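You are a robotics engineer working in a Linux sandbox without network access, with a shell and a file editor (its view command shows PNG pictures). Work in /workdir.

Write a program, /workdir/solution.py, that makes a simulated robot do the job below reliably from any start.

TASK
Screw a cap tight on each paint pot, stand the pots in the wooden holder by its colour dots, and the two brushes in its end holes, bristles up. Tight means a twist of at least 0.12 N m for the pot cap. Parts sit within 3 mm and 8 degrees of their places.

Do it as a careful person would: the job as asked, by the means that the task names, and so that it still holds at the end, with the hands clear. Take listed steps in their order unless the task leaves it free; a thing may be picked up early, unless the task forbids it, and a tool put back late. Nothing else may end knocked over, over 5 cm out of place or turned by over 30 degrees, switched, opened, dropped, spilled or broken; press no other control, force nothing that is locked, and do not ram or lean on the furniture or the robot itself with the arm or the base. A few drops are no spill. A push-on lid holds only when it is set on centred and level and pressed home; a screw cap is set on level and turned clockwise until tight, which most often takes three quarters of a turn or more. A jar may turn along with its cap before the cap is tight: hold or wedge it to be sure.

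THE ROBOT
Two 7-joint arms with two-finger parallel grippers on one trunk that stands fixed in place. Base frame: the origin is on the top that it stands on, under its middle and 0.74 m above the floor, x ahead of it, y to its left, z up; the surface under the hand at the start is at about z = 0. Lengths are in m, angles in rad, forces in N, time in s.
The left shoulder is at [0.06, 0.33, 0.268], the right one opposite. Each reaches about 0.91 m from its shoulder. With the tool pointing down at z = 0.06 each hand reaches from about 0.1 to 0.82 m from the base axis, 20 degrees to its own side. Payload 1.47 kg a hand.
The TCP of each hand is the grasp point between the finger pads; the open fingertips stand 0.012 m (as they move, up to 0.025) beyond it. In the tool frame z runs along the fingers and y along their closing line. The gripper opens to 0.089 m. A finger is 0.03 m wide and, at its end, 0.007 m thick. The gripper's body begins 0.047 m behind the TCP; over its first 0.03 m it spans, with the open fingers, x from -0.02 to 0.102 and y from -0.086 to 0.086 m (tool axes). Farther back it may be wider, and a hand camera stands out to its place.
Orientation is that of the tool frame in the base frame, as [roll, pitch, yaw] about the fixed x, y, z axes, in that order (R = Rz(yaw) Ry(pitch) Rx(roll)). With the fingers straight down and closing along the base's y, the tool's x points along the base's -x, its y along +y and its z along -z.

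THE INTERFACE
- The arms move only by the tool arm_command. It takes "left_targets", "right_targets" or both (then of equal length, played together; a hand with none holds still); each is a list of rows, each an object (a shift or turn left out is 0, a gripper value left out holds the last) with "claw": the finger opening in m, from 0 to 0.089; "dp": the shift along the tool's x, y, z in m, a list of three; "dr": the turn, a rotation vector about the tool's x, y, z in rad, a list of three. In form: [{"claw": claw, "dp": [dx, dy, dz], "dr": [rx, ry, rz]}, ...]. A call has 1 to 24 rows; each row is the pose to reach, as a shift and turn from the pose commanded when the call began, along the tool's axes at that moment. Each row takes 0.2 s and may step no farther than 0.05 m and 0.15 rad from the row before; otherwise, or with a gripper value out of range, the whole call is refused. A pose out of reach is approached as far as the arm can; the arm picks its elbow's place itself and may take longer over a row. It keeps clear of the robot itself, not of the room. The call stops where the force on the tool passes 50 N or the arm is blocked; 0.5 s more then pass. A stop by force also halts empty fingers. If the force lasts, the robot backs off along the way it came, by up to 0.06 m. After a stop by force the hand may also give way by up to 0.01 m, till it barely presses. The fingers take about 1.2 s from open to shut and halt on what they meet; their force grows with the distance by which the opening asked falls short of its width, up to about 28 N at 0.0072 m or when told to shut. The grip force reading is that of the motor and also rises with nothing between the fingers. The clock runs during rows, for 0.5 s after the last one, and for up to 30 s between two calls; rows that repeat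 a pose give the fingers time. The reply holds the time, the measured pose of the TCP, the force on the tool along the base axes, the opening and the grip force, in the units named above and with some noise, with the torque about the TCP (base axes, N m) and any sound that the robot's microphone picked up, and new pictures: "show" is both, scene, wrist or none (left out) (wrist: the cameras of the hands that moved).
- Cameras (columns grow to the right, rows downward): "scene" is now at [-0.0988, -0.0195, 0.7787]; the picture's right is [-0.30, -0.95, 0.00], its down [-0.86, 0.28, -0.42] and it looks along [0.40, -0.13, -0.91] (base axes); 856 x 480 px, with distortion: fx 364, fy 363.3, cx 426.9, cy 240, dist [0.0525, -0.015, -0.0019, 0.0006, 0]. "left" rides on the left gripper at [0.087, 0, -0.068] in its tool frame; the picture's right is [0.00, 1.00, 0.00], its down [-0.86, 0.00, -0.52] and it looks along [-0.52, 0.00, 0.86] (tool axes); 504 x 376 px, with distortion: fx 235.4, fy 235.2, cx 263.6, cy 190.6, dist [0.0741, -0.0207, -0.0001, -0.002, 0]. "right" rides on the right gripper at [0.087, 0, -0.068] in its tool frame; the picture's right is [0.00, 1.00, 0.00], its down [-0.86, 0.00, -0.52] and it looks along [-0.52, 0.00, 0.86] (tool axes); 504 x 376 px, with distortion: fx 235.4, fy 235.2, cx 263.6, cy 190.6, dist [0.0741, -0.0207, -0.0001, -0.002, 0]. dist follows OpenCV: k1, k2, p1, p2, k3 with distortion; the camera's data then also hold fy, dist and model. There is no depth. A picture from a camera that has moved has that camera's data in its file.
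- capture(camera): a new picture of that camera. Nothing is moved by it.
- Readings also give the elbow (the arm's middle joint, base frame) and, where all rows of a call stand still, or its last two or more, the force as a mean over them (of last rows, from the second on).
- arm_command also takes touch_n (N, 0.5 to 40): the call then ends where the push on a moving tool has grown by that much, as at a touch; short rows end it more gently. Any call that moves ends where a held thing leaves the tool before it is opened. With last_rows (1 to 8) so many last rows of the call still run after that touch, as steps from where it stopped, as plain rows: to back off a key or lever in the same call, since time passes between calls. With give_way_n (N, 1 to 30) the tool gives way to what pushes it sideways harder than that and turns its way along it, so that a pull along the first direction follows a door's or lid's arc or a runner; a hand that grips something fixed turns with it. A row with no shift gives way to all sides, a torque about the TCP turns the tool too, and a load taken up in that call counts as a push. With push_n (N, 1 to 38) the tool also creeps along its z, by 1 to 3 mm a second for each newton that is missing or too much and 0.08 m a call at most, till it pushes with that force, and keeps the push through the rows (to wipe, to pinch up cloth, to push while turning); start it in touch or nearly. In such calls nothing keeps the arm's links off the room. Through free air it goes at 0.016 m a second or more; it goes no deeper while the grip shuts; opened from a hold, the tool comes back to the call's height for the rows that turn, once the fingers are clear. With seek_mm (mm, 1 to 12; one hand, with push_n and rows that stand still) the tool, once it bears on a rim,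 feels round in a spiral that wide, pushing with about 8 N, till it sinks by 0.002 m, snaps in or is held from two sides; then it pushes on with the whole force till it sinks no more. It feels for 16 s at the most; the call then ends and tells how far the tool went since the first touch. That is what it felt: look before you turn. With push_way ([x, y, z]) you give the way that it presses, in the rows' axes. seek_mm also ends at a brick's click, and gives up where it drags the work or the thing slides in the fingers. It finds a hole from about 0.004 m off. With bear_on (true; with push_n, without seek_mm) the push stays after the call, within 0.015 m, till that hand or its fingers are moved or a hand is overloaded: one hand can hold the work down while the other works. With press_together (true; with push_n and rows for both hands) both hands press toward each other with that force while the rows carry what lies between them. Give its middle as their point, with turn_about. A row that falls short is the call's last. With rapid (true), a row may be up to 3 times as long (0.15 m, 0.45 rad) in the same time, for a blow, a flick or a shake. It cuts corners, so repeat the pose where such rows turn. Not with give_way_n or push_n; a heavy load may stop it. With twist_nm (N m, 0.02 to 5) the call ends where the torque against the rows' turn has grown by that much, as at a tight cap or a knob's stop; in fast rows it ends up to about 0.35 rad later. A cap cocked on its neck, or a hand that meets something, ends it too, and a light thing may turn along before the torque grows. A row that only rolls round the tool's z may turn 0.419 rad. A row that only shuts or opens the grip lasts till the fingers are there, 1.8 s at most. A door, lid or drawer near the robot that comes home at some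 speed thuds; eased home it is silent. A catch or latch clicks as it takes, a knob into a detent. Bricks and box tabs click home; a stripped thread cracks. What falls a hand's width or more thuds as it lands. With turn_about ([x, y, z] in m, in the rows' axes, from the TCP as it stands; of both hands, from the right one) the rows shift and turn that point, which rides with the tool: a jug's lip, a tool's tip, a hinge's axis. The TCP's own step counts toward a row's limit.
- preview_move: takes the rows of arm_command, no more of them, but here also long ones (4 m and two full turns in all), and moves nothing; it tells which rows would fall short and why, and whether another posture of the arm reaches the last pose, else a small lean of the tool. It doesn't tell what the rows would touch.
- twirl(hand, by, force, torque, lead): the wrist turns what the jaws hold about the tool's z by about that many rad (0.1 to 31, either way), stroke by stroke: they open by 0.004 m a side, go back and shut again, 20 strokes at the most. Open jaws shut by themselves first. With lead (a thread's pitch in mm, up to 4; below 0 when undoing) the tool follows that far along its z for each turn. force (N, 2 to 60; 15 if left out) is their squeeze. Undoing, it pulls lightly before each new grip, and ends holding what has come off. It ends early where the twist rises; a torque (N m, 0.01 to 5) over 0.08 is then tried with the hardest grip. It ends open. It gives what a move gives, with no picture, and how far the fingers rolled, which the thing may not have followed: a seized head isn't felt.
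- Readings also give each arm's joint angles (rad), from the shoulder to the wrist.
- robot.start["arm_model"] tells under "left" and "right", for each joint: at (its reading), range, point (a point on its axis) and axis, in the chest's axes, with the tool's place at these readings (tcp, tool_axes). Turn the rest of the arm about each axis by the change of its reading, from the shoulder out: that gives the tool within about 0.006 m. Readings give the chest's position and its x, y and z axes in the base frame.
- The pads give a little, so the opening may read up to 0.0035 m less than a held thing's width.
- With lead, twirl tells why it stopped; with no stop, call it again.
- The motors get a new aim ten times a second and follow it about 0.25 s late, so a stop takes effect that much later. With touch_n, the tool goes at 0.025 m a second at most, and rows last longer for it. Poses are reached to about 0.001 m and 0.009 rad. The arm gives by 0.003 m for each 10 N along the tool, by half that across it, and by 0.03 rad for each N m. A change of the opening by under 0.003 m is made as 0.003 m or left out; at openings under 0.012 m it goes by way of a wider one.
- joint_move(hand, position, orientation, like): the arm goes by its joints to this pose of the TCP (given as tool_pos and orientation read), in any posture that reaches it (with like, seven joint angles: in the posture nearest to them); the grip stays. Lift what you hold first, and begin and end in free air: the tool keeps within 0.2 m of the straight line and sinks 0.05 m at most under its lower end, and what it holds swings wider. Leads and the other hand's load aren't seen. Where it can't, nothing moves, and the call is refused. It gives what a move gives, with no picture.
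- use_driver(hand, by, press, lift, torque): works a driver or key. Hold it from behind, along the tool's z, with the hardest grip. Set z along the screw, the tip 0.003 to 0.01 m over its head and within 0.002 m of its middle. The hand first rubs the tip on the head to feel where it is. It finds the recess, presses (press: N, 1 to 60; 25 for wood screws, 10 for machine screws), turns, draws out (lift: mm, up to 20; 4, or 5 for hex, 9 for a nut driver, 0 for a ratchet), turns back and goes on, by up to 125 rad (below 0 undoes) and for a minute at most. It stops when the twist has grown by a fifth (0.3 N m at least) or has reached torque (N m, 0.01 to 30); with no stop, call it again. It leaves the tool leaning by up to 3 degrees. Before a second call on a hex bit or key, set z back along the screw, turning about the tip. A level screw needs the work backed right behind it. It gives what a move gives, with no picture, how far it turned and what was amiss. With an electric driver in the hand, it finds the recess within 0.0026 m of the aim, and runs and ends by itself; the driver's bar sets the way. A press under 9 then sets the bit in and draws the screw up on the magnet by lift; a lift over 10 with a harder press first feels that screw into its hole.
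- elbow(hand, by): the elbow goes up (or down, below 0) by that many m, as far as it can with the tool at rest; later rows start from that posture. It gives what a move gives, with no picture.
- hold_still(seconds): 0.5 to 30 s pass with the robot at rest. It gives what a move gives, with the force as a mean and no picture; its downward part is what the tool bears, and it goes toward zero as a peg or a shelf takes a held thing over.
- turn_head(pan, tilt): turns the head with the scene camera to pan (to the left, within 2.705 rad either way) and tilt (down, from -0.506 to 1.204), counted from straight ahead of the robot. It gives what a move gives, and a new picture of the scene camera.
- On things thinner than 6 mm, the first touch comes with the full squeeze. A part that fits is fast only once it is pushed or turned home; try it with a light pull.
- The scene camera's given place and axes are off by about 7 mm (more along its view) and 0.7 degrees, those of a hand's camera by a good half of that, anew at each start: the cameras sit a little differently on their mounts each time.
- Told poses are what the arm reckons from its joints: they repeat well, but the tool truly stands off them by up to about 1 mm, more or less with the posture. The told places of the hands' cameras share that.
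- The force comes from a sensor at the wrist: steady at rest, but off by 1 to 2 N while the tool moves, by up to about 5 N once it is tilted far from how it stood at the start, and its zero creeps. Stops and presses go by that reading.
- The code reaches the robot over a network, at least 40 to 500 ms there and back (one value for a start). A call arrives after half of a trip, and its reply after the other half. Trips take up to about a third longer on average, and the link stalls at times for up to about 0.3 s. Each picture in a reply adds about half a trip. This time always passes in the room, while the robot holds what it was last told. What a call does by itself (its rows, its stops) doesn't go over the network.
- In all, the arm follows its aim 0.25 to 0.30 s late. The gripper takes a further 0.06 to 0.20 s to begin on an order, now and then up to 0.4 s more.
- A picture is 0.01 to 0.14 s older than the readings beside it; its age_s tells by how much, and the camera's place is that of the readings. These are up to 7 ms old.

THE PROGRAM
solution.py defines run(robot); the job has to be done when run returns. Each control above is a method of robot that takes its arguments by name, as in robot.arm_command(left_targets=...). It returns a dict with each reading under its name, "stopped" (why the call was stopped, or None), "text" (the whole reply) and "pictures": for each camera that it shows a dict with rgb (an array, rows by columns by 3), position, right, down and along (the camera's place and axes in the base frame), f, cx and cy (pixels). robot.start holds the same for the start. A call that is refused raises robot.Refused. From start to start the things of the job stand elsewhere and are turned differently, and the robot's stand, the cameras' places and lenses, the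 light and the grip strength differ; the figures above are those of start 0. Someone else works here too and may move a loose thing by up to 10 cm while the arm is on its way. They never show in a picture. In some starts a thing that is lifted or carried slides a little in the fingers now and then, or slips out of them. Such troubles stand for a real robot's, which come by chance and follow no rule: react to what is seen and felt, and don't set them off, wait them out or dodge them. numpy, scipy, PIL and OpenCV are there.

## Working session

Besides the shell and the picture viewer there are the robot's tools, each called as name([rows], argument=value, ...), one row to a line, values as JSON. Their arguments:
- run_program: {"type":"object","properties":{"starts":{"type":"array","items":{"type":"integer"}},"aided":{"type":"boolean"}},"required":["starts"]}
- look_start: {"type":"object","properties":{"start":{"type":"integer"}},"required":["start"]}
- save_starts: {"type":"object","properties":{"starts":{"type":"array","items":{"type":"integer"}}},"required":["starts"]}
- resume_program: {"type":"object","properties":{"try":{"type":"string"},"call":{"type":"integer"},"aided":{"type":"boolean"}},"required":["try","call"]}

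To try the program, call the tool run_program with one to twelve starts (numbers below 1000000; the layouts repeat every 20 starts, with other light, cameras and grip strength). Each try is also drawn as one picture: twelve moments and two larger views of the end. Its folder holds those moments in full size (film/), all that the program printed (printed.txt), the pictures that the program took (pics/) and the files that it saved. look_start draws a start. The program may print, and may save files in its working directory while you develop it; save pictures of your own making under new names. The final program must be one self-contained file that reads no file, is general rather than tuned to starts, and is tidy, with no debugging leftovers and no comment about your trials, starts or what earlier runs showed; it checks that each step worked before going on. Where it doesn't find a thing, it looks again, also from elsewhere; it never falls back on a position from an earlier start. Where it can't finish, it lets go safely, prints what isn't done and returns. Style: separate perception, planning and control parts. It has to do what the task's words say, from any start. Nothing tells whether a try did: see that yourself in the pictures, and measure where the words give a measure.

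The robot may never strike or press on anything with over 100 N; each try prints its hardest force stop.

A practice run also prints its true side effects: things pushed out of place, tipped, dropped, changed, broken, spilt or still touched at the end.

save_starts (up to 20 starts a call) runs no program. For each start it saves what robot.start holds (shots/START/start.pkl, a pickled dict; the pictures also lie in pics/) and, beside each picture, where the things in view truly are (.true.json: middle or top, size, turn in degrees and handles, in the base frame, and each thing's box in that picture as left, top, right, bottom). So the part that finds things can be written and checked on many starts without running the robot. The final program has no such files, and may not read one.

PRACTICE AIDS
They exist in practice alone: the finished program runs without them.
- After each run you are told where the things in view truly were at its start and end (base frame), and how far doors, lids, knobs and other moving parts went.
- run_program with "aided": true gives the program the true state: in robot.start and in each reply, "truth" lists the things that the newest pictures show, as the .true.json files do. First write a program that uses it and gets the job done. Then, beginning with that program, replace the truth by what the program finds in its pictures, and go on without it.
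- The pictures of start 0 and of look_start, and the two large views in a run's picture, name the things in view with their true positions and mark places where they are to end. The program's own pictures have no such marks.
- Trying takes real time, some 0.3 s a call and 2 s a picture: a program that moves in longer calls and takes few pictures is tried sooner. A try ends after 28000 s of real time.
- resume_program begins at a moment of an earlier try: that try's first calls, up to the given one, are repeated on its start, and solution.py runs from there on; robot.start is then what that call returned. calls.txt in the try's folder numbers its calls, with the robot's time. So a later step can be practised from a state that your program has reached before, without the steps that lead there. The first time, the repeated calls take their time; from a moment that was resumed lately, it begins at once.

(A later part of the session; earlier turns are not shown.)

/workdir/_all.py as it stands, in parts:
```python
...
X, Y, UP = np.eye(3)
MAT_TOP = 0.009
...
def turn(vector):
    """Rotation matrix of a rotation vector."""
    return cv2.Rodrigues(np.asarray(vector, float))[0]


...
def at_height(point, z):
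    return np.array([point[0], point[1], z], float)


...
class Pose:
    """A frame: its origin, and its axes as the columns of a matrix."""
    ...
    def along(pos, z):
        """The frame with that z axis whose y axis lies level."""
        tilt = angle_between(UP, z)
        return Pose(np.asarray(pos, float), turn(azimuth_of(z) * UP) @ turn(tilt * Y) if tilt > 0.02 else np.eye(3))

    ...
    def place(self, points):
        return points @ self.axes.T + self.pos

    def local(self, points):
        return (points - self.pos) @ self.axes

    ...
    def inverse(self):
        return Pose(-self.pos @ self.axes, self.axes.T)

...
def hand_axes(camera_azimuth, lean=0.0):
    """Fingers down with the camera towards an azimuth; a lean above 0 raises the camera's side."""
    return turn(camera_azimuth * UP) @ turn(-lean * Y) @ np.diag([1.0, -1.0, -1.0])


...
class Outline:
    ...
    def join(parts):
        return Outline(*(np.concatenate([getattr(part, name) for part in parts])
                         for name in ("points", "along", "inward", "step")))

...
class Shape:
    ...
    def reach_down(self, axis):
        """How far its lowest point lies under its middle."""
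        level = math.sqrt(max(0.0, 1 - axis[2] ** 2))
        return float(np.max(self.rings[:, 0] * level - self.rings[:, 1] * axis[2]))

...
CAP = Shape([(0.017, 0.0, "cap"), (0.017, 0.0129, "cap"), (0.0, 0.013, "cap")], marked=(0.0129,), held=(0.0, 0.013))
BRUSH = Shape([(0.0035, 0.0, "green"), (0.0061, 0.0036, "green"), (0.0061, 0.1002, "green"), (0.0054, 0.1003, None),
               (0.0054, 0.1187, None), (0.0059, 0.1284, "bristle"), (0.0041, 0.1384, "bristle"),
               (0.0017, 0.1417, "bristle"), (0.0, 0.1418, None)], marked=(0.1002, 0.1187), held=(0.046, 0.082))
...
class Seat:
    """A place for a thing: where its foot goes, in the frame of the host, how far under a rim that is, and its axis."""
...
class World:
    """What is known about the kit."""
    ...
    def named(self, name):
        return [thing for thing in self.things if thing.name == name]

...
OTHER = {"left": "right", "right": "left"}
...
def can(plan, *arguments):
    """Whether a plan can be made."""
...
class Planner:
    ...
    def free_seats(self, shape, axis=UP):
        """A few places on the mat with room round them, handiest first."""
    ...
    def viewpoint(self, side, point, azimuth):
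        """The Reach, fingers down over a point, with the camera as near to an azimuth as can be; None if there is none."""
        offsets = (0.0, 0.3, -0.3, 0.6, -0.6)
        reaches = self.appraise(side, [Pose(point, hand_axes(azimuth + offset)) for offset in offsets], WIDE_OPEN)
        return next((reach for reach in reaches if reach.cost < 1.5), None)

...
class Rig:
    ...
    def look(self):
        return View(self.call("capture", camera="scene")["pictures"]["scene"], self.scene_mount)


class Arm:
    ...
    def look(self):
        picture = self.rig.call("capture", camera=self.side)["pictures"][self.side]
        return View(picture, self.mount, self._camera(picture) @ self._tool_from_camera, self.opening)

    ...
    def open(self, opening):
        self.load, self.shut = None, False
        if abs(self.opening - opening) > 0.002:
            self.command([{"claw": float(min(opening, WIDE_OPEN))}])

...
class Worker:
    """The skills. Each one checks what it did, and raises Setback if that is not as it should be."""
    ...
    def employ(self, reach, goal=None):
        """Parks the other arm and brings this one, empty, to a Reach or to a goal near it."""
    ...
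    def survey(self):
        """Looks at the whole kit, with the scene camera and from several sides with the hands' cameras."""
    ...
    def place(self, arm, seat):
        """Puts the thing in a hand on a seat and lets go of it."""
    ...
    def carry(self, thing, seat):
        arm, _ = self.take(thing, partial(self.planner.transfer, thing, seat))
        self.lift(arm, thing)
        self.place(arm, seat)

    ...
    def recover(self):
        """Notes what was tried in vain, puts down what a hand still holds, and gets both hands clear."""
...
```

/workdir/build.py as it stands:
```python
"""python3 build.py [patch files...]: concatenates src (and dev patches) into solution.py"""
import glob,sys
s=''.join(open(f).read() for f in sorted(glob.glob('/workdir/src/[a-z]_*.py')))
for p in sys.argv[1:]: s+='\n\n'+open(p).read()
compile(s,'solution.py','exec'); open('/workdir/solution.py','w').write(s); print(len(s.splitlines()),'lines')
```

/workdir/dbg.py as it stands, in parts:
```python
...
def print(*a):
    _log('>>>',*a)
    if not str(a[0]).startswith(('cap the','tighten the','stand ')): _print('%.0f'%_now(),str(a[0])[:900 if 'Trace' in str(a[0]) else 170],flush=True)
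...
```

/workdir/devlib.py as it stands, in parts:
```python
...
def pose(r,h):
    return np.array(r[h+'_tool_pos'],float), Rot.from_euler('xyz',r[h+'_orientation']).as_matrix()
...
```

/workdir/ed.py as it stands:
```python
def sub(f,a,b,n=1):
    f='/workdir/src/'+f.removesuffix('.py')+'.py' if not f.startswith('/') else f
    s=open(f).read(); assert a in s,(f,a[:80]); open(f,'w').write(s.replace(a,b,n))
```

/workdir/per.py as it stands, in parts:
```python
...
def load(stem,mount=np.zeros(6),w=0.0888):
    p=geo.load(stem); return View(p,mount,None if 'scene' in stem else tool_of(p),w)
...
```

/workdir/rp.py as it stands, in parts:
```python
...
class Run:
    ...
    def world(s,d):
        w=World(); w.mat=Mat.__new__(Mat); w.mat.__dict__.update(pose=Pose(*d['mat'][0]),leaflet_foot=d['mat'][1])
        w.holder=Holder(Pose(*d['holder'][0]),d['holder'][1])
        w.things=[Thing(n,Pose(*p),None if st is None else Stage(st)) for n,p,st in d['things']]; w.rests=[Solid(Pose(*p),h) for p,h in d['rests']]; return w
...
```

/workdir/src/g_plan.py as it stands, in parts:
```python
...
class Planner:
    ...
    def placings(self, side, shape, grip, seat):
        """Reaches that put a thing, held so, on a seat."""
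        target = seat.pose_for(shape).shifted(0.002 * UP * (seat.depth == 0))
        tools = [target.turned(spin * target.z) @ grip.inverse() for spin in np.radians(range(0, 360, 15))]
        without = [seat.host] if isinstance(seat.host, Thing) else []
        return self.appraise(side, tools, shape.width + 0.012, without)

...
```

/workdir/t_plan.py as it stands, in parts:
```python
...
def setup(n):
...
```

```bash
cd /workdir && cat > e6.py <<'E'
from ed import sub
# inverted things
sub('g_plan','''        for lean in np.radians((65, 75) if shape is BRUSH else (0, 15, -15, 30, -30, 40, -40, 50, 60, 70, 80)):
''','''        for lean in np.radians((65, 75) if shape is BRUSH else LEANS):
''')
sub('g_plan','''

@dataclass(eq=False)
class Reach:''','''
# Degrees between the hand and the axis of a cap or pot; the last ones are for one that has fallen on its head.
LEANS = (0, 15, -15, 30, -30, 40, -40, 50, 60, 70, 80, 150, -150, 135, -135, -120)


@dataclass(eq=False)
class Reach:''')
# keep the hand that is already there
sub('g_plan','''        self.failed = []         # reaches that were tried in vain
''','''        self.failed = []         # reaches that were tried in vain
        self.engaged = None      # the side whose hand already stands over the thing to be taken
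''')
sub('g_plan','''        detours = 0.03 * np.abs(joints - self.arms[side].joints).sum(1)
''','''        detours = 0.03 * np.abs(joints - self.arms[side].joints).sum(1) + (self.engaged == OTHER[side])
''')
sub('i_work','''            last, reach = reach, plan()
''','''            self.planner.engaged = reach.side
            last, reach = reach, plan()
            self.planner.engaged = None
''')
sub('i_work','''        if self.latest:
            self.planner.failed.append(self.latest)
''','''        self.planner.engaged = None
        if self.latest:
            self.planner.failed.append(self.latest)
''')
E
python3 e6.py; cat > p_flip.py <<'E'
def _run(robot):
    w=Worker(robot); w.survey()
    caps=sorted(w.world.named('cap'),key=lambda c:(c.pose.tilt>0.1,-c.pose.pos[0]))
    def put(thing,tilt):
        for az in (90,-90,0,180):
            axis=turn(math.radians(az)*UP)@turn(math.radians(tilt)*Y)@UP
            for seat in w.planner.free_seats(thing.shape,axis):
                if can(w.planner.transfer,thing,seat):
                    print('put',tilt,az); w.carry(thing,seat); return
        print('no way',tilt)
    track=World.track
    def blind(self,view,item,screens=()):
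        if item.pose.tilt<1: track(self,view,item,screens)
    World.track=blind
    for thing,tilts in ((caps[0],(90,180)),(caps[1],(90,))):
        try:
            for tilt in tilts: put(thing,tilt)
        except Setback as e: print('setback',e); w.recover()
    for thing in caps[:2]:
        for side in w.arms:
            for az in (0.5,2.5,-1.5):
                r=w.planner.viewpoint(side,at_height(thing.pose.pos,0.1),az)
                if r: w.employ(r).look()
    w.survey()
E
python3 build.py dbg.py p_flip.py
```

```text
2186 lines
```

run_program(starts=[5], aided=true)

```text
start 5: the program ran to its end; ended at 280 s after 124 calls; force stops 0; side effects: none; picture: runs/026_start5/film.png
truly, at the start (base frame, m): paint pot middle [0.459, -0.059, 0.031], turned -90.0 degrees; paint pot middle [0.459, 0.146, 0.031], turned -86.0 degrees; paint pot middle [0.433, -0.19, 0.031], turned -18.0 degrees; paint pot middle [0.459, 0.009, 0.031], turned -80.0 degrees; paint pot middle [0.459, -0.127, 0.031], turned -103.0 degrees; paint pot middle [0.471, 0.088, 0.031], turned -57.0 degrees; chubby brush middle [0.358, 0.21, 0.025], turned -90.0 degrees; chubby brush middle [0.358, -0.26, 0.025], turned -90.0 degrees; pot cap middle [0.255, 0.193, 0.016], turned -85.0 degrees; pot cap middle [0.203, 0.089, 0.016], turned 122.0 degrees; pot cap middle [0.282, 0.056, 0.016], turned -150.0 degrees; pot cap middle [0.257, -0.059, 0.016], turned -150.0 degrees; pot cap middle [0.237, -0.134, 0.016], turned -169.0 degrees; pot cap middle [0.256, -0.195, 0.016], turned -70.0 degrees; paint holder middle [0.357, -0.025, 0.021], turned -90.0 degrees; paints leaflet middle [0.621, -0.025, 0.142], turned -90.0 degrees
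truly, at the end (base frame, m): paint pot middle [0.459, -0.059, 0.031], turned -90.0 degrees; paint pot middle [0.459, 0.146, 0.031], turned -86.0 degrees; paint pot middle [0.433, -0.19, 0.031], turned -18.0 degrees; paint pot middle [0.459, 0.009, 0.031], turned -80.0 degrees; paint pot middle [0.459, -0.127, 0.031], turned -103.0 degrees; paint pot middle [0.471, 0.088, 0.031], turned -57.0 degrees; chubby brush middle [0.358, 0.21, 0.025], turned -90.0 degrees; chubby brush middle [0.358, -0.26, 0.025], turned -90.0 degrees; pot cap middle [0.255, 0.193, 0.016], turned -85.0 degrees; pot cap middle [0.203, 0.089, 0.016], turned 122.0 degrees; pot cap middle [0.282, 0.056, 0.016], turned -150.0 degrees; pot cap middle [0.257, -0.059, 0.016], turned -151.0 degrees; pot cap middle [0.237, -0.134, 0.016], turned -169.0 degrees; pot cap middle [0.256, -0.195, 0.016], turned -70.0 degrees; paint holder middle [0.357, -0.025, 0.021], turned -90.0 degrees; paints project board middle [0.462, -0.025, 0.013], turned -90.0 degrees
46 put
83 setback
94 put
118 setback
```

```bash
cd /workdir && sed -n '29,44p' runs/026_start5/log.txt | cut -c1-200; python3 - <<'E'
import pickle,numpy as np
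d=pickle.load(open('/workdir/runs/026_start5/rec.pkl','rb'))
for i in range(28,48):
    c=d['calls'][i]; r=c[2]
    if r.get('stopped'): print(i,{k:r[k] for k in r if k.split('_',1)[-1] in('tool_pos','orientation','wrist_force')},r.get('stopped')[:40])
E
```

```text
  46.5 #27  >>> put 90 90
  46.5 #27  travel l [339.8 436.7 250. ] az0 tilt0 c0.00 o88 q[-0.4 -0.6  0.   2.5  0.   1.2 -0.4]
  75.4 #28  travel r [280.5  44.5  35.7] az90 tilt60 c5.06 o43 q[ 0.8  0.3  0.   2.6  2.2  0.9 -2.9]
  83.2 #33  track: p9 cap [282.   60.4  15.5] t0 err [-0.   4.4 -0.5] tilt 0
  83.2 #33  >>> setback there is no way to move the cap
  83.2 #33  recover 
  83.2 #33    withdraw 
  83.2 #33    withdraw 
  89.2 #34      travel r [ 340.  -483.3  250. ] az0 tilt0 c0.00 o88 q[-0.5 -0.5  0.   2.5  0.   1.2 -0.5]
  93.8 #36  >>> put 90 90
  93.8 #36  travel l [260.3 -45.8  35.7] az-105 tilt60 c4.26 o52 q[ 0.7  0.3  0.   2.6  1.9  0.9 -2.9]
 106.0 #40  track: p10 cap [256.  -57.5  15.5] t0 err [-1.   1.5 -0.5] tilt 0
 116.3 #43  clasp: left 0.0341 tool [259.6 -44.4  35.6]
 117.9 #45  check_load: p11 grip [-10.3   0.6  22.1] z [ 49.5   0.1 -28.8] cap [265.1 -19.   54.9] t0 err [-1.9  1.  -1.1] tilt 0
 117.9 #45  >>> setback there is no way to set down the cap
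 117.9 #45  recover 
47 {'left_tool_pos': [0.2607, -0.0446, 0.0358], 'left_orientation': [-3.14, -1.045, -1.836], 'left_wrist_force': [0.4, -0.4, -0.1], 'right_tool_pos': [0.3403, -0.4835, 0.2497], 'right_orientation': [3.14, -0.002, 0.0], 'right_wrist_force': [0.2, 0.4, -0.3]} stopped in row 8 (left hand): the force 
```

```bash
cd /workdir && sed -i 's/80, 150, -150, 135, -135, -120)/80, 150, 165, 180, -130, -120)/' src/g_plan.py && cat > t_flip.py <<'E'
from t_plan import *
np.set_printoptions(precision=1)
for n in (5,16):
    w,P,arms=setup(n); caps=w.named('cap')
    for c in caps[1:]: w.things.remove(c)
    cap=caps[0]
    cap.pose=Pose.along(np.array([w.holder.pose.pos[0]-0.1,0.0,0.0155]),-UP); w.things.remove(cap)
    seats=list(P.free_seats(CAP,X))
    for lean,tilt in ((150,90),(150,100),(-130,90),(-120,90),(50,0),(60,0),(90,45),(60,30)):
        grip=Pose(hand_axes(0,math.radians(lean))[:,2]*-0.02,hand_axes(0,math.radians(lean))).inverse()
        out=[]
        for s in seats:
            p=w.mat.pose.place(s.foot)[:2]; row=[]
            for az in range(0,360,30) if tilt else (0,):
                ax=turn(math.radians(az)*UP)@turn(math.radians(tilt)*Y)@UP
                mid=np.r_[p,MAT_TOP+CAP.reach_down(ax)]; seat=Seat(w.mat,w.mat.pose.local(mid-0.0065*ax),axis=tuple(ax))
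                row.append([min(r.cost for r in P.placings(sd,CAP,grip,seat)) for sd in arms])
            row=np.array(row); out.append('%s l%.1f(%d) r%.1f(%d)'%(p*1e3,row[:,0].min(),np.isfinite(row[:,0]).sum(),row[:,1].min(),np.isfinite(row[:,1]).sum()))
        print(n,lean,tilt,' | '.join(out),flush=True)
E
time python3 t_flip.py
```

```text
5 150 90 [245.5  35. ] l2.2(1) r2.1(1) | [245.5 -35. ] l2.1(1) r2.2(1) | [245.5  95. ] l2.3(2) r2.0(2) | [245.5 -95. ] l2.0(2) r2.3(2)
5 150 100 [245.5  35. ] l1.4(4) r1.3(3) | [245.5 -35. ] l1.3(3) r1.4(4) | [245.5  95. ] l1.5(4) r1.3(4) | [245.5 -95. ] l1.2(4) r1.5(4)
5 -130 90 [245.5  35. ] l0.9(1) r0.8(2) | [245.5 -35. ] l0.8(2) r0.9(1) | [245.5  95. ] l0.8(1) r0.8(1) | [245.5 -95. ] l0.8(1) r0.8(1)
5 -120 90 [245.5  35. ] l0.6(9) r0.6(9) | [245.5 -35. ] l0.6(9) r0.6(9) | [245.5  95. ] l0.6(10) r0.6(10) | [245.5 -95. ] l0.6(10) r0.6(10)
5 50 0 [245.5  35. ] linf(0) rinf(0) | [245.5 -35. ] linf(0) rinf(0) | [245.5  95. ] linf(0) rinf(0) | [245.5 -95. ] linf(0) rinf(0)
5 60 0 [245.5  35. ] linf(0) rinf(0) | [245.5 -35. ] linf(0) rinf(0) | [245.5  95. ] linf(0) rinf(0) | [245.5 -95. ] linf(0) rinf(0)
5 90 45 [245.5  35. ] l1.2(5) r1.1(3) | [245.5 -35. ] l1.1(3) r1.2(5) | [245.5  95. ] l1.3(4) r1.0(4) | [245.5 -95. ] l1.0(4) r1.3(4)
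5 60 30 [245.5  35. ] l0.6(8) r0.6(9) | [245.5 -35. ] l0.6(9) r0.6(8) | [245.5  95. ] l0.6(10) r0.6(9) | [245.5 -95. ] l0.6(9) r0.6(10)
16 150 90 [195.5  65. ] l2.2(1) r2.1(1) | [195.5 -65. ] l2.1(1) r2.5(1) | [195.5   5. ] l2.3(1) r2.3(1) | [195.5 125. ] l2.1(1) r2.0(1)
16 150 100 [195.5  65. ] l1.5(3) r1.3(3) | [195.5 -65. ] l1.3(3) r1.5(3) | [195.5   5. ] l1.4(4) r1.4(4) | [195.5 125. ] l1.6(3) r1.3(4)
16 -130 90 [195.5  65. ] l0.8(1) rinf(0) | [195.5 -65. ] linf(0) r0.8(1) | [195.5   5. ] linf(0) rinf(0) | [195.5 125. ] l0.7(1) r0.9(1)
16 -120 90 [195.5  65. ] l0.6(8) r0.6(8) | [195.5 -65. ] l0.6(8) r0.6(8) | [195.5   5. ] l0.6(8) r0.6(8) | [195.5 125. ] l0.5(7) r0.7(7)
16 50 0 [195.5  65. ] linf(0) rinf(0) | [195.5 -65. ] linf(0) rinf(0) | [195.5   5. ] linf(0) rinf(0) | [195.5 125. ] linf(0) rinf(0)
16 60 0 [195.5  65. ] linf(0) rinf(0) | [195.5 -65. ] linf(0) rinf(0) | [195.5   5. ] linf(0) rinf(0) | [195.5 125. ] linf(0) rinf(0)
16 90 45 [195.5  65. ] l1.3(4) r1.1(3) | [195.5 -65. ] l1.1(3) r1.3(4) | [195.5   5. ] l1.2(4) r1.2(4) | [195.5 125. ] l1.4(3) r1.0(4)
16 60 30 [195.5  65. ] l0.6(7) r0.6(7) | [195.5 -65. ] l0.6(7) r0.6(7) | [195.5   5. ] l0.6(7) r0.6(7) | [195.5 125. ] l0.7(6) r0.6(6)
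real	0m39.456s
user	0m39.422s
sys	0m0.067s
```

```bash
cd /workdir && wc -l src/*.py && python3 lint.py | head -40 && ls
```

```text
   200 src/a_base.py
   243 src/b_view.py
   144 src/c_shape.py
   147 src/d_holder.py
   304 src/e_world.py
   124 src/f_chain.py
   292 src/g_plan.py
   153 src/h_arm.py
   361 src/i_work.py
    95 src/j_job.py
  2063 total
undefined []
unused []
attrs? []
long [688, 894, 922, 964, 1024, 1096, 1125, 1209, 1271, 1338, 1352, 1410, 1545, 1547, 1701, 1924, 2017, 2079, 2085, 2099, 2102, 2103, 2117, 2125, 2126, 2130, 2132, 2135, 2137, 2138, 2139, 2141, 2143]
__pycache__
_all.py
build.py
dbg.py
dev2.py
devlib.py
dump.py
dump.txt
e1.py
e2.py
e3.py
e4.py
e5.py
e6.py
ed.py
geo.py
kin.py
lint.py
m.png
mont.py
mounts.pkl
o1.txt
o2.txt
p_drift.py
p_flip.py
p_prev.py
p_ret.py
p_stop.py
p_survey.py
per.py
pics
rp.py
runs
shots
solution.py
src
src_bak1
src_bak2
src_bak3
src_bak4
src_bak5
start0
t_1.py
t_a.py
t_all.py
t_b.py
t_br.py
t_brush.py
t_cal.py
t_col.py
t_dbg.py
t_dbg2.py
t_dim.py
t_dim2.py
t_fix.py
t_flip.py
t_h.py
t_hold.py
t_ik.py
t_ins.py
t_ins2.py
t_keep.py
t_keep2.py
t_keep3.py
t_keep4.py
t_keep5.py
t_plan.py
t_post.py
t_prof.py
t_pt.py
t_rp.py
t_sph.py
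t_st.py
t_stats.py
t_sv.py
t_sw.py
t_x.py
truth20.pkl
view
```

```bash
cd /workdir && cat src/a_base.py src/b_view.py
```

```text
"""Paint set: cap the six pots, stand them in the holder by colour, stand the brushes in its end holes.

Parts of this file:
  geometry    small helpers and the sizes of the kit and of the hand
  perception  pictures -> places of the mat, holder, pots, caps and brushes
  planning    arm kinematics, clearances, choice of hand, grasp and path
  control     motion of one arm; the skills; the job
Lengths are in m, angles in rad, all in the robot's base frame unless said otherwise.
"""
import copy
import itertools
import math
from collections import Counter
from contextlib import suppress
from dataclasses import dataclass, field
from enum import IntEnum
from functools import partial

import cv2
import numpy as np
from scipy.optimize import linear_sum_assignment
from scipy.spatial.transform import Rotation

# ======================================================================================
# Geometry
# ======================================================================================

X, Y, UP = np.eye(3)

MAT_TOP = 0.009
MAT_SIZE = np.array([0.53, 0.56])
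LEAFLET_WIDTH, LEAFLET_TOP, LEAFLET_LEAN = 0.42, 0.274, math.radians(29)
HOLDER_SIZE = np.array([0.068, 0.330, 0.024])
HOLDER_TOP = MAT_TOP + HOLDER_SIZE[2]
HOLE_DEPTH = 0.018
# Middles of the holder's marks, from the middle of its top; its x points from the dots to the sockets.
SOCKETS = np.array([[0.007, 0.042 * (2.5 - i), 0.0] for i in range(6)])
DOTS = SOCKETS - [0.0295, 0.0, 0.0]
END_HOLES = np.array([[0.007, 0.148, 0.0], [0.007, -0.148, 0.0]])
REST_HEIGHT = 0.0247        # of a brush's axis, on its two blocks
NECK_DEPTH = 0.0065         # how far a cap goes over the neck before its thread bears
THREAD_LEAD = 0.003 / math.tau
FINGER_HALF_WIDTH = 0.015
WIDE_OPEN = 0.088


class Setback(Exception):
    """A step did not go as planned; the job looks at everything again and goes on from there."""


def unit(v):
    v = np.asarray(v, float)
    return v / (np.linalg.norm(v, axis=-1, keepdims=True) + 1e-12)


def norm(v):
    return float(np.linalg.norm(v))


def wrap(angle):
    return (angle + math.pi) % math.tau - math.pi


def turn(vector):
    """Rotation matrix of a rotation vector."""
    return cv2.Rodrigues(np.asarray(vector, float))[0]


def turn_of(matrix):
    """Rotation vector of a rotation matrix."""
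    return Rotation.from_matrix(matrix).as_rotvec()


def heading(azimuth):
    return np.array([math.cos(azimuth), math.sin(azimuth), 0.0])


def azimuth_of(v):
    return math.atan2(v[1], v[0])


def at_height(point, z):
    return np.array([point[0], point[1], z], float)


def apart(a, b):
    """Distance seen from above."""
    return math.hypot(a[0] - b[0], a[1] - b[1])


def angle_between(a, b):
    return math.acos(float(np.clip(unit(a) @ unit(b), -1.0, 1.0)))


def swing(a, b):
    """Rotation vector of the shortest turn that takes direction a to direction b."""
    normal = np.cross(a, b)
    if norm(normal) < 1e-9:
        normal = np.cross(a, X if abs(a[0]) < 0.9 else Y)
    return unit(normal) * angle_between(a, b)


def ramp(value, zero, one):
    return np.clip((value - zero) / (one - zero), 0.0, 1.0)


@dataclass(frozen=True, eq=False)
class Pose:
    """A frame: its origin, and its axes as the columns of a matrix."""
    pos: np.ndarray
    axes: np.ndarray

    @staticmethod
    def along(pos, z):
        """The frame with that z axis whose y axis lies level."""
        tilt = angle_between(UP, z)
        return Pose(np.asarray(pos, float), turn(azimuth_of(z) * UP) @ turn(tilt * Y) if tilt > 0.02 else np.eye(3))

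    @property
    def z(self):
        return self.axes[:, 2]

    @property
    def tilt(self):
        return angle_between(UP, self.z)

    def place(self, points):
        return points @ self.axes.T + self.pos

    def local(self, points):
        return (points - self.pos) @ self.axes

    def __matmul__(self, inner):
        return Pose(self.place(inner.pos), self.axes @ inner.axes)

    def inverse(self):
        return Pose(-self.pos @ self.axes, self.axes.T)

    def shifted(self, by):
        return Pose(self.pos + by, self.axes)

    def turned(self, vector, about=None):
        about, matrix = self.pos if about is None else about, turn(vector)
        return Pose(about + matrix @ (self.pos - about), matrix @ self.axes)


def between(a, b, share):
    return Pose(a.pos + share * (b.pos - a.pos), turn(share * turn_of(b.axes @ a.axes.T)) @ a.axes)


def turn_between(a, b):
    return norm(turn_of(b.axes @ a.axes.T))


def stacked(poses):
    return np.array([pose.pos for pose in poses]), np.array([pose.axes for pose in poses])


@dataclass(frozen=True, eq=False)
class Solid:
    """A box, or a cylinder about its z axis, given by its half sizes."""
    pose: Pose
    half: tuple
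    cylinder: bool = False

    def distance(self, points):
        p = np.abs(self.pose.local(points))
        out = p - self.half
        if self.cylinder:
            out = np.stack([np.hypot(p[..., 0], p[..., 1]) - self.half[0], out[..., 2]], -1)
        return np.linalg.norm(np.maximum(out, 0), axis=-1) + np.minimum(out.max(-1), 0)

    def hides(self, eye, points):
        start = self.pose.local(eye)
        way = self.pose.local(points) - start + 1e-12
        near, far = (-np.sign(way) * self.half - start) / way, (np.sign(way) * self.half - start) / way
        enter, leave = np.maximum(near.max(-1), 0.0), np.minimum(far.min(-1), 1.0)
        if not self.cylinder:
            return enter < leave
        closest = np.clip(-(way[..., :2] @ start[:2]) / np.sum(way[..., :2] ** 2, -1), enter, leave)
        return (enter < leave) & (np.linalg.norm(start[:2] + closest[..., None] * way[..., :2], axis=-1) < self.half[0])


def level_pose(x, y, z, yaw=0.0):
    return Pose(np.array([x, y, z], float), turn(yaw * UP))


def hand_axes(camera_azimuth, lean=0.0):
    """Fingers down with the camera towards an azimuth; a lean above 0 raises the camera's side."""
    return turn(camera_azimuth * UP) @ turn(-lean * Y) @ np.diag([1.0, -1.0, -1.0])


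def fingertip(opening):
    """How far the fingertips stand beyond the TCP: they swing on links of 55 mm."""
    return math.sqrt(0.055 ** 2 - (opening / 2 - 0.0089) ** 2) - 0.030


def finger_thickness(behind_tip):
    return np.interp(behind_tip, [0.0, 0.012, 0.035, 0.058, 0.085], [0.007, 0.009, 0.014, 0.034, 0.042])


# ======================================================================================
# Perception
# ======================================================================================

MAT_RGB = np.array([55.0, 90.0, 97.0])       # the cutting mat serves as the white reference
WOOD_RGB = np.array([190.0, 160.0, 115.0])
PAINTS = {"yellow": (230, 190, 40), "orange": (220, 100, 50), "red": (160, 40, 45),
          "pink": (220, 60, 110), "blue": (50, 70, 160), "brown": (90, 55, 45)}
COLOURS = {   # hue and its tolerance in degrees, range of saturation, range of value
    "yellow": (46.5, 3.5, (0.55, 1.0), (55, 999)),
    "orange": (18.5, 4.0, (0.64, 1.0), (70, 999)),
    "red": (0.0, 5.0, (0.55, 1.0), (35, 999)),
    "pink": (341.0, 6.0, (0.50, 1.0), (50, 999)),
    "blue": (222.0, 9.0, (0.50, 1.0), (30, 999)),
    "brown": (15.0, 6.0, (0.22, 0.56), (22, 105)),
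    "cap": (35.0, 3.5, (0.55, 1.0), (45, 999)),
    "wood": (32.0, 7.0, (0.30, 0.50), (80, 999)),
    "green": (132.0, 16.0, (0.30, 1.0), (30, 999)),
    "bristle": (45.0, 12.0, (0.18, 0.40), (85, 999)),
    "mat": (190.0, 12.0, (0.28, 0.70), (25, 999)),
    "white": (0.0, 180.0, (0.0, 0.20), (85, 999)),
    "black": (0.0, 180.0, (0.0, 1.0), (0, 50)),
}

TINTS = {**PAINTS, "cap": (200, 135, 45), "green": (60, 150, 80), "bristle": (200, 185, 140),
         "white": (200, 200, 200), "black": (35, 35, 35), "mat": MAT_RGB}


def colour_step(before, after):
    """The direction in RGB of an edge between two colours, whatever their shading; zero if one is not known."""
    if not (before and after):
        return np.zeros(3)
    if {before, after} & {"white", "black"}:
        return unit(np.subtract(TINTS[after], TINTS[before]))
    return unit(unit(TINTS[after]) - unit(TINTS[before]))


class View:
    """One picture, colour-balanced, with the pose and lens of its camera.

    For a hand's camera, `tool` is the hand's pose and `opening` that of its fingers.
    """

    def __init__(self, picture, mount=np.zeros(6), tool=None, opening=0.0):
        self.focal = np.array([picture["f"], picture.get("fy", picture["f"])])
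        self.centre = np.array([picture["cx"], picture["cy"]])
        self.dist = np.array(picture.get("dist", np.zeros(5)), float)
        self.told_pos = np.array(picture["position"], float)
        self.told_axes = np.array([picture[k] for k in ("right", "down", "along")], float)
        self.tool, self.opening = tool, opening
        self.screens = []
        self.rgb = self._balanced(np.ascontiguousarray(picture["rgb"], np.uint8))
        self._hsv = cv2.split(cv2.cvtColor(self.rgb, cv2.COLOR_RGB2HSV))
        self._likeness = {}
        self._mount(mount)

    @staticmethod
    def _balanced(rgb):
        hue, sat, val = cv2.split(cv2.cvtColor(rgb[::2, ::2], cv2.COLOR_RGB2HSV))
        mat = (hue > 76) & (hue < 104) & (sat > 55) & (val > 35)
        gain = MAT_RGB / np.median(rgb[::2, ::2][mat], axis=0) if mat.sum() > 500 else np.ones(3)
        return cv2.GaussianBlur((rgb * gain).astype(np.float32), (0, 0), 0.6)

    def _mount(self, mount):
        self.pos = self.told_pos + mount[:3] @ self.told_axes
        self.axes = turn(mount[3:]) @ self.told_axes

    def remounted(self, mount):
        """The same picture with the camera shifted and turned (6 numbers, in its own axes)."""
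        other = copy.copy(self)
        other._mount(mount)
        return other

    def among(self, solids):
        """The same picture, knowing that these solids may stand in the way."""
        other = copy.copy(self)
        other.screens = list(solids)
        return other

    def likeness(self, colour):
        """An image of how much each pixel looks like a colour, from 0 to 1."""
        if colour not in self._likeness:
            centre, tolerance, (sat_low, sat_high), (val_low, val_high) = COLOURS[colour]
            hue, sat, val = self._hsv
            off = np.abs((hue - centre + 180) % 360 - 180)
            self._likeness[colour] = (
                ramp(off, tolerance + 5, tolerance)
                * ramp(sat, sat_low - 0.18, sat_low) * ramp(sat, sat_high + 0.15, sat_high)
                * ramp(val, 0.6 * val_low - 1, val_low) * ramp(val, 1.5 * val_high, val_high)).astype(np.float32)
        return self._likeness[colour]

    def project(self, points):
        """Pixels of points; those far outside the field of view land far outside the picture."""
        c = (np.asarray(points) - self.pos) @ self.axes.T
        depth = np.maximum(c[..., 2], 1e-4)
        x, y = np.clip(c[..., 0] / depth, -3, 3), np.clip(c[..., 1] / depth, -3, 3)
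        k1, k2, p1, p2, k3 = self.dist
        r2 = np.minimum(x * x + y * y, 3.0)
        gain = 1 + r2 * (k1 + r2 * (k2 + r2 * k3))
        lens = np.stack([x * gain + 2 * p1 * x * y + p2 * (r2 + 2 * x * x),
                         y * gain + p1 * (r2 + 2 * y * y) + 2 * p2 * x * y], -1)
        return lens * self.focal + self.centre

    def shows(self, points, margin=2):
        """Which points are in the picture and not hidden."""
        height, width = self.rgb.shape[:2]
        pixels = self.project(points)
        shown = np.all((pixels >= margin) & (pixels <= np.array([width, height]) - 1 - margin), axis=-1)
        for screen in self.screens:
            shown &= ~screen.hides(self.pos, points)
        return shown if self.tool is None else shown & ~self._behind_fingers(points)

    def _behind_fingers(self, points):
        eye = self.tool.local(self.pos)
        sight = self.tool.local(points) - eye
        hidden = np.zeros(points.shape[:-1], bool)
        for x in np.linspace(-FINGER_HALF_WIDTH, FINGER_HALF_WIDTH, 7):
            share = (x - eye[0]) / np.minimum(sight[..., 0], -1e-6)
            in_finger = np.abs(eye[1] + share * sight[..., 1]) - self.opening / 2
            behind_tip = fingertip(self.opening) - (eye[2] + share * sight[..., 2])
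            hidden |= ((share < 1) & (behind_tip > -0.002) & (in_finger > -0.0002)
                       & (in_finger < finger_thickness(behind_tip) + 0.003))
        return hidden

    def slide(self, point, heights):
        """The points at these heights that are seen in the same direction as a point."""
        return self.pos + np.multiply.outer((heights - self.pos[2]) / (point[2] - self.pos[2]), point - self.pos)

    def sample(self, pixels, image=None):
        """Values of the picture (or of an image of its size) at an array of pixels; 0 outside."""
        image = self.rgb if image is None else image
        flat = np.asarray(pixels, np.float32).reshape(-1, 2)
        grid = np.resize(flat, (len(flat) // 1024 + 1, 1024, 2))
        values = cv2.remap(image, grid, None, cv2.INTER_LINEAR).reshape(-1, *image.shape[2:])
        return values[:len(flat)].reshape(*np.shape(pixels)[:-1], *image.shape[2:])

    def like(self, colour, points):
        return self.sample(self.project(points), self.likeness(colour))


@dataclass
class Outline:
    """Points on the edges of a body, with the edges' directions there."""
    points: np.ndarray
    along: np.ndarray
    inward: np.ndarray       # across the edge, the way in which the colour step is counted
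    step: np.ndarray         # direction of that step in RGB; zero where any change of colour will do

    @staticmethod
    def join(parts):
        return Outline(*(np.concatenate([getattr(part, name) for part in parts])
                         for name in ("points", "along", "inward", "step")))

    def only(self, keep):
        return Outline(self.points[keep], self.along[keep], self.inward[keep], self.step[keep])

    def placed(self, pose):
        return Outline(pose.place(self.points), self.along @ pose.axes.T, self.inward @ pose.axes.T, self.step)


def spokes(count):
    """Level unit vectors, evenly spread."""
    angles = (np.arange(count) + 0.5) * math.tau / count
    return np.stack([np.cos(angles), np.sin(angles), np.zeros(count)], 1)


def circle(centre, radius, count, step=(0, 0, 0)):
    out = spokes(count)
    return Outline(centre + radius * out, np.cross(UP, out), -out, np.tile(unit(step), (count, 1)))


def segment(a, b, count, inward=(0, 0, 0), step=(0, 0, 0)):
    share = (np.arange(count)[:, None] + 0.5) / count
    return Outline(a + share * (b - a), *(np.tile(unit(v), (count, 1)) for v in (b - a, inward, step)))


def find_edges(view, outline, reach):
    """Looks up to `reach` pixels to either side of each outline point for its colour step.

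    Returns the pixels found, the edges' normals and the strengths of the steps.
    """
    pixels = view.project(outline.points)
    along = unit(view.project(outline.points + 2e-4 * outline.along) - pixels)
    normal = along[:, ::-1] * [-1, 1]
    inward = view.project(outline.points + 2e-4 * outline.inward) - pixels
    normal *= np.where(np.sum(normal * inward, -1) < 0, -1, 1)[:, None]
    offsets = np.arange(-reach - 1.5, reach + 1.51, 0.5)
    line = pixels[:, None] + offsets[:, None] * normal[:, None]
    colours = sum(view.sample(line + shift * along[:, None]) for shift in (-1, 0, 1)) / 3
    change = (colours[:, 4:] - colours[:, :-4]) / 2
    slope = np.linalg.norm(change, axis=-1)
    alike = np.where(outline.step.any(1)[:, None], np.einsum("nkc,nc->nk", unit(change), outline.step), 1.0)
    offsets = offsets[2:-2]
    peak = (slope[:, 1:-1] >= slope[:, :-2]) & (slope[:, 1:-1] >= slope[:, 2:])
    merit = (slope * np.interp(alike, [-0.3, 0.1, 0.4], [0.05, 0.35, 1.0]))[:, 1:-1]
    merit *= peak * np.exp(-0.35 * (offsets[1:-1] / reach) ** 2)
    rows, best = np.arange(len(pixels)), merit.argmax(1) + 1
    before, top, after = (slope[rows, best + k] for k in (-1, 0, 1))
    shift = offsets[best] + 0.25 * np.clip((before - after) / np.minimum(before - 2 * top + after, -1e-6), -1, 1)
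    return pixels + shift[:, None] * normal, normal, np.maximum(merit[rows, best - 1], 0)


@dataclass
class Fit:
    values: np.ndarray
    support: float           # share of the visible outline that lies on a matching edge
    count: int               # number of outline points in sight


def fit_outline(outline_for, staging, start, spread, reaches=(6, 4, 2.5, 1.5), faint=2.0):
    """Moves a body until its outline lies on the edges in the pictures.

    outline_for(eye) is the body's outline in its own frame; staging(values) is a list of
    (view, pose of the body); spread is how far each value is thought to be off.
    """
    start, spread = np.array(start, float), np.array(spread, float)
    values = start.copy()
    for reach in reaches:
        outlines, edges = [], []
        for view, pose in staging(values):
            outline = outline_for(pose.local(view.pos))
            outlines.append(outline.only(view.shows(pose.place(outline.points), reach + 3)))
            edges.append(find_edges(view, outlines[-1].placed(pose), reach))
        found, normal, strength = (np.concatenate(part) for part in zip(*edges))
        if len(found) < 8:
            return Fit(values, 0.0, len(found))

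        def across_edges(trial):
            pixels = [view.project(pose.place(o.points)) for (view, pose), o in zip(staging(trial), outlines)]
            return np.sum((np.concatenate(pixels) - found) * normal, -1)

        miss = -across_edges(values)
        slopes = np.stack([(across_edges(values + 1e-3 * nudge) + miss) / 1e-3 for nudge in np.diag(spread)], 1)
        trust = ramp(strength, faint, 4 * faint)
        off, change = (values - start) / spread, np.zeros(len(values))
        for scale in (1.0, 0.5, 0.3, 0.2, 0.2):
            weight = trust / (1 + ((miss - slopes @ change) / max(scale * reach, 0.6)) ** 2) ** 2 / 0.7 ** 2
            weighted = slopes.T * weight
            change = np.linalg.solve(weighted @ slopes + np.eye(len(values)), weighted @ miss - off)
        values = values + change * spread
    return Fit(values, float(np.mean((trust > 0) & (np.abs(miss - slopes @ change) < 0.9))), len(found))
```

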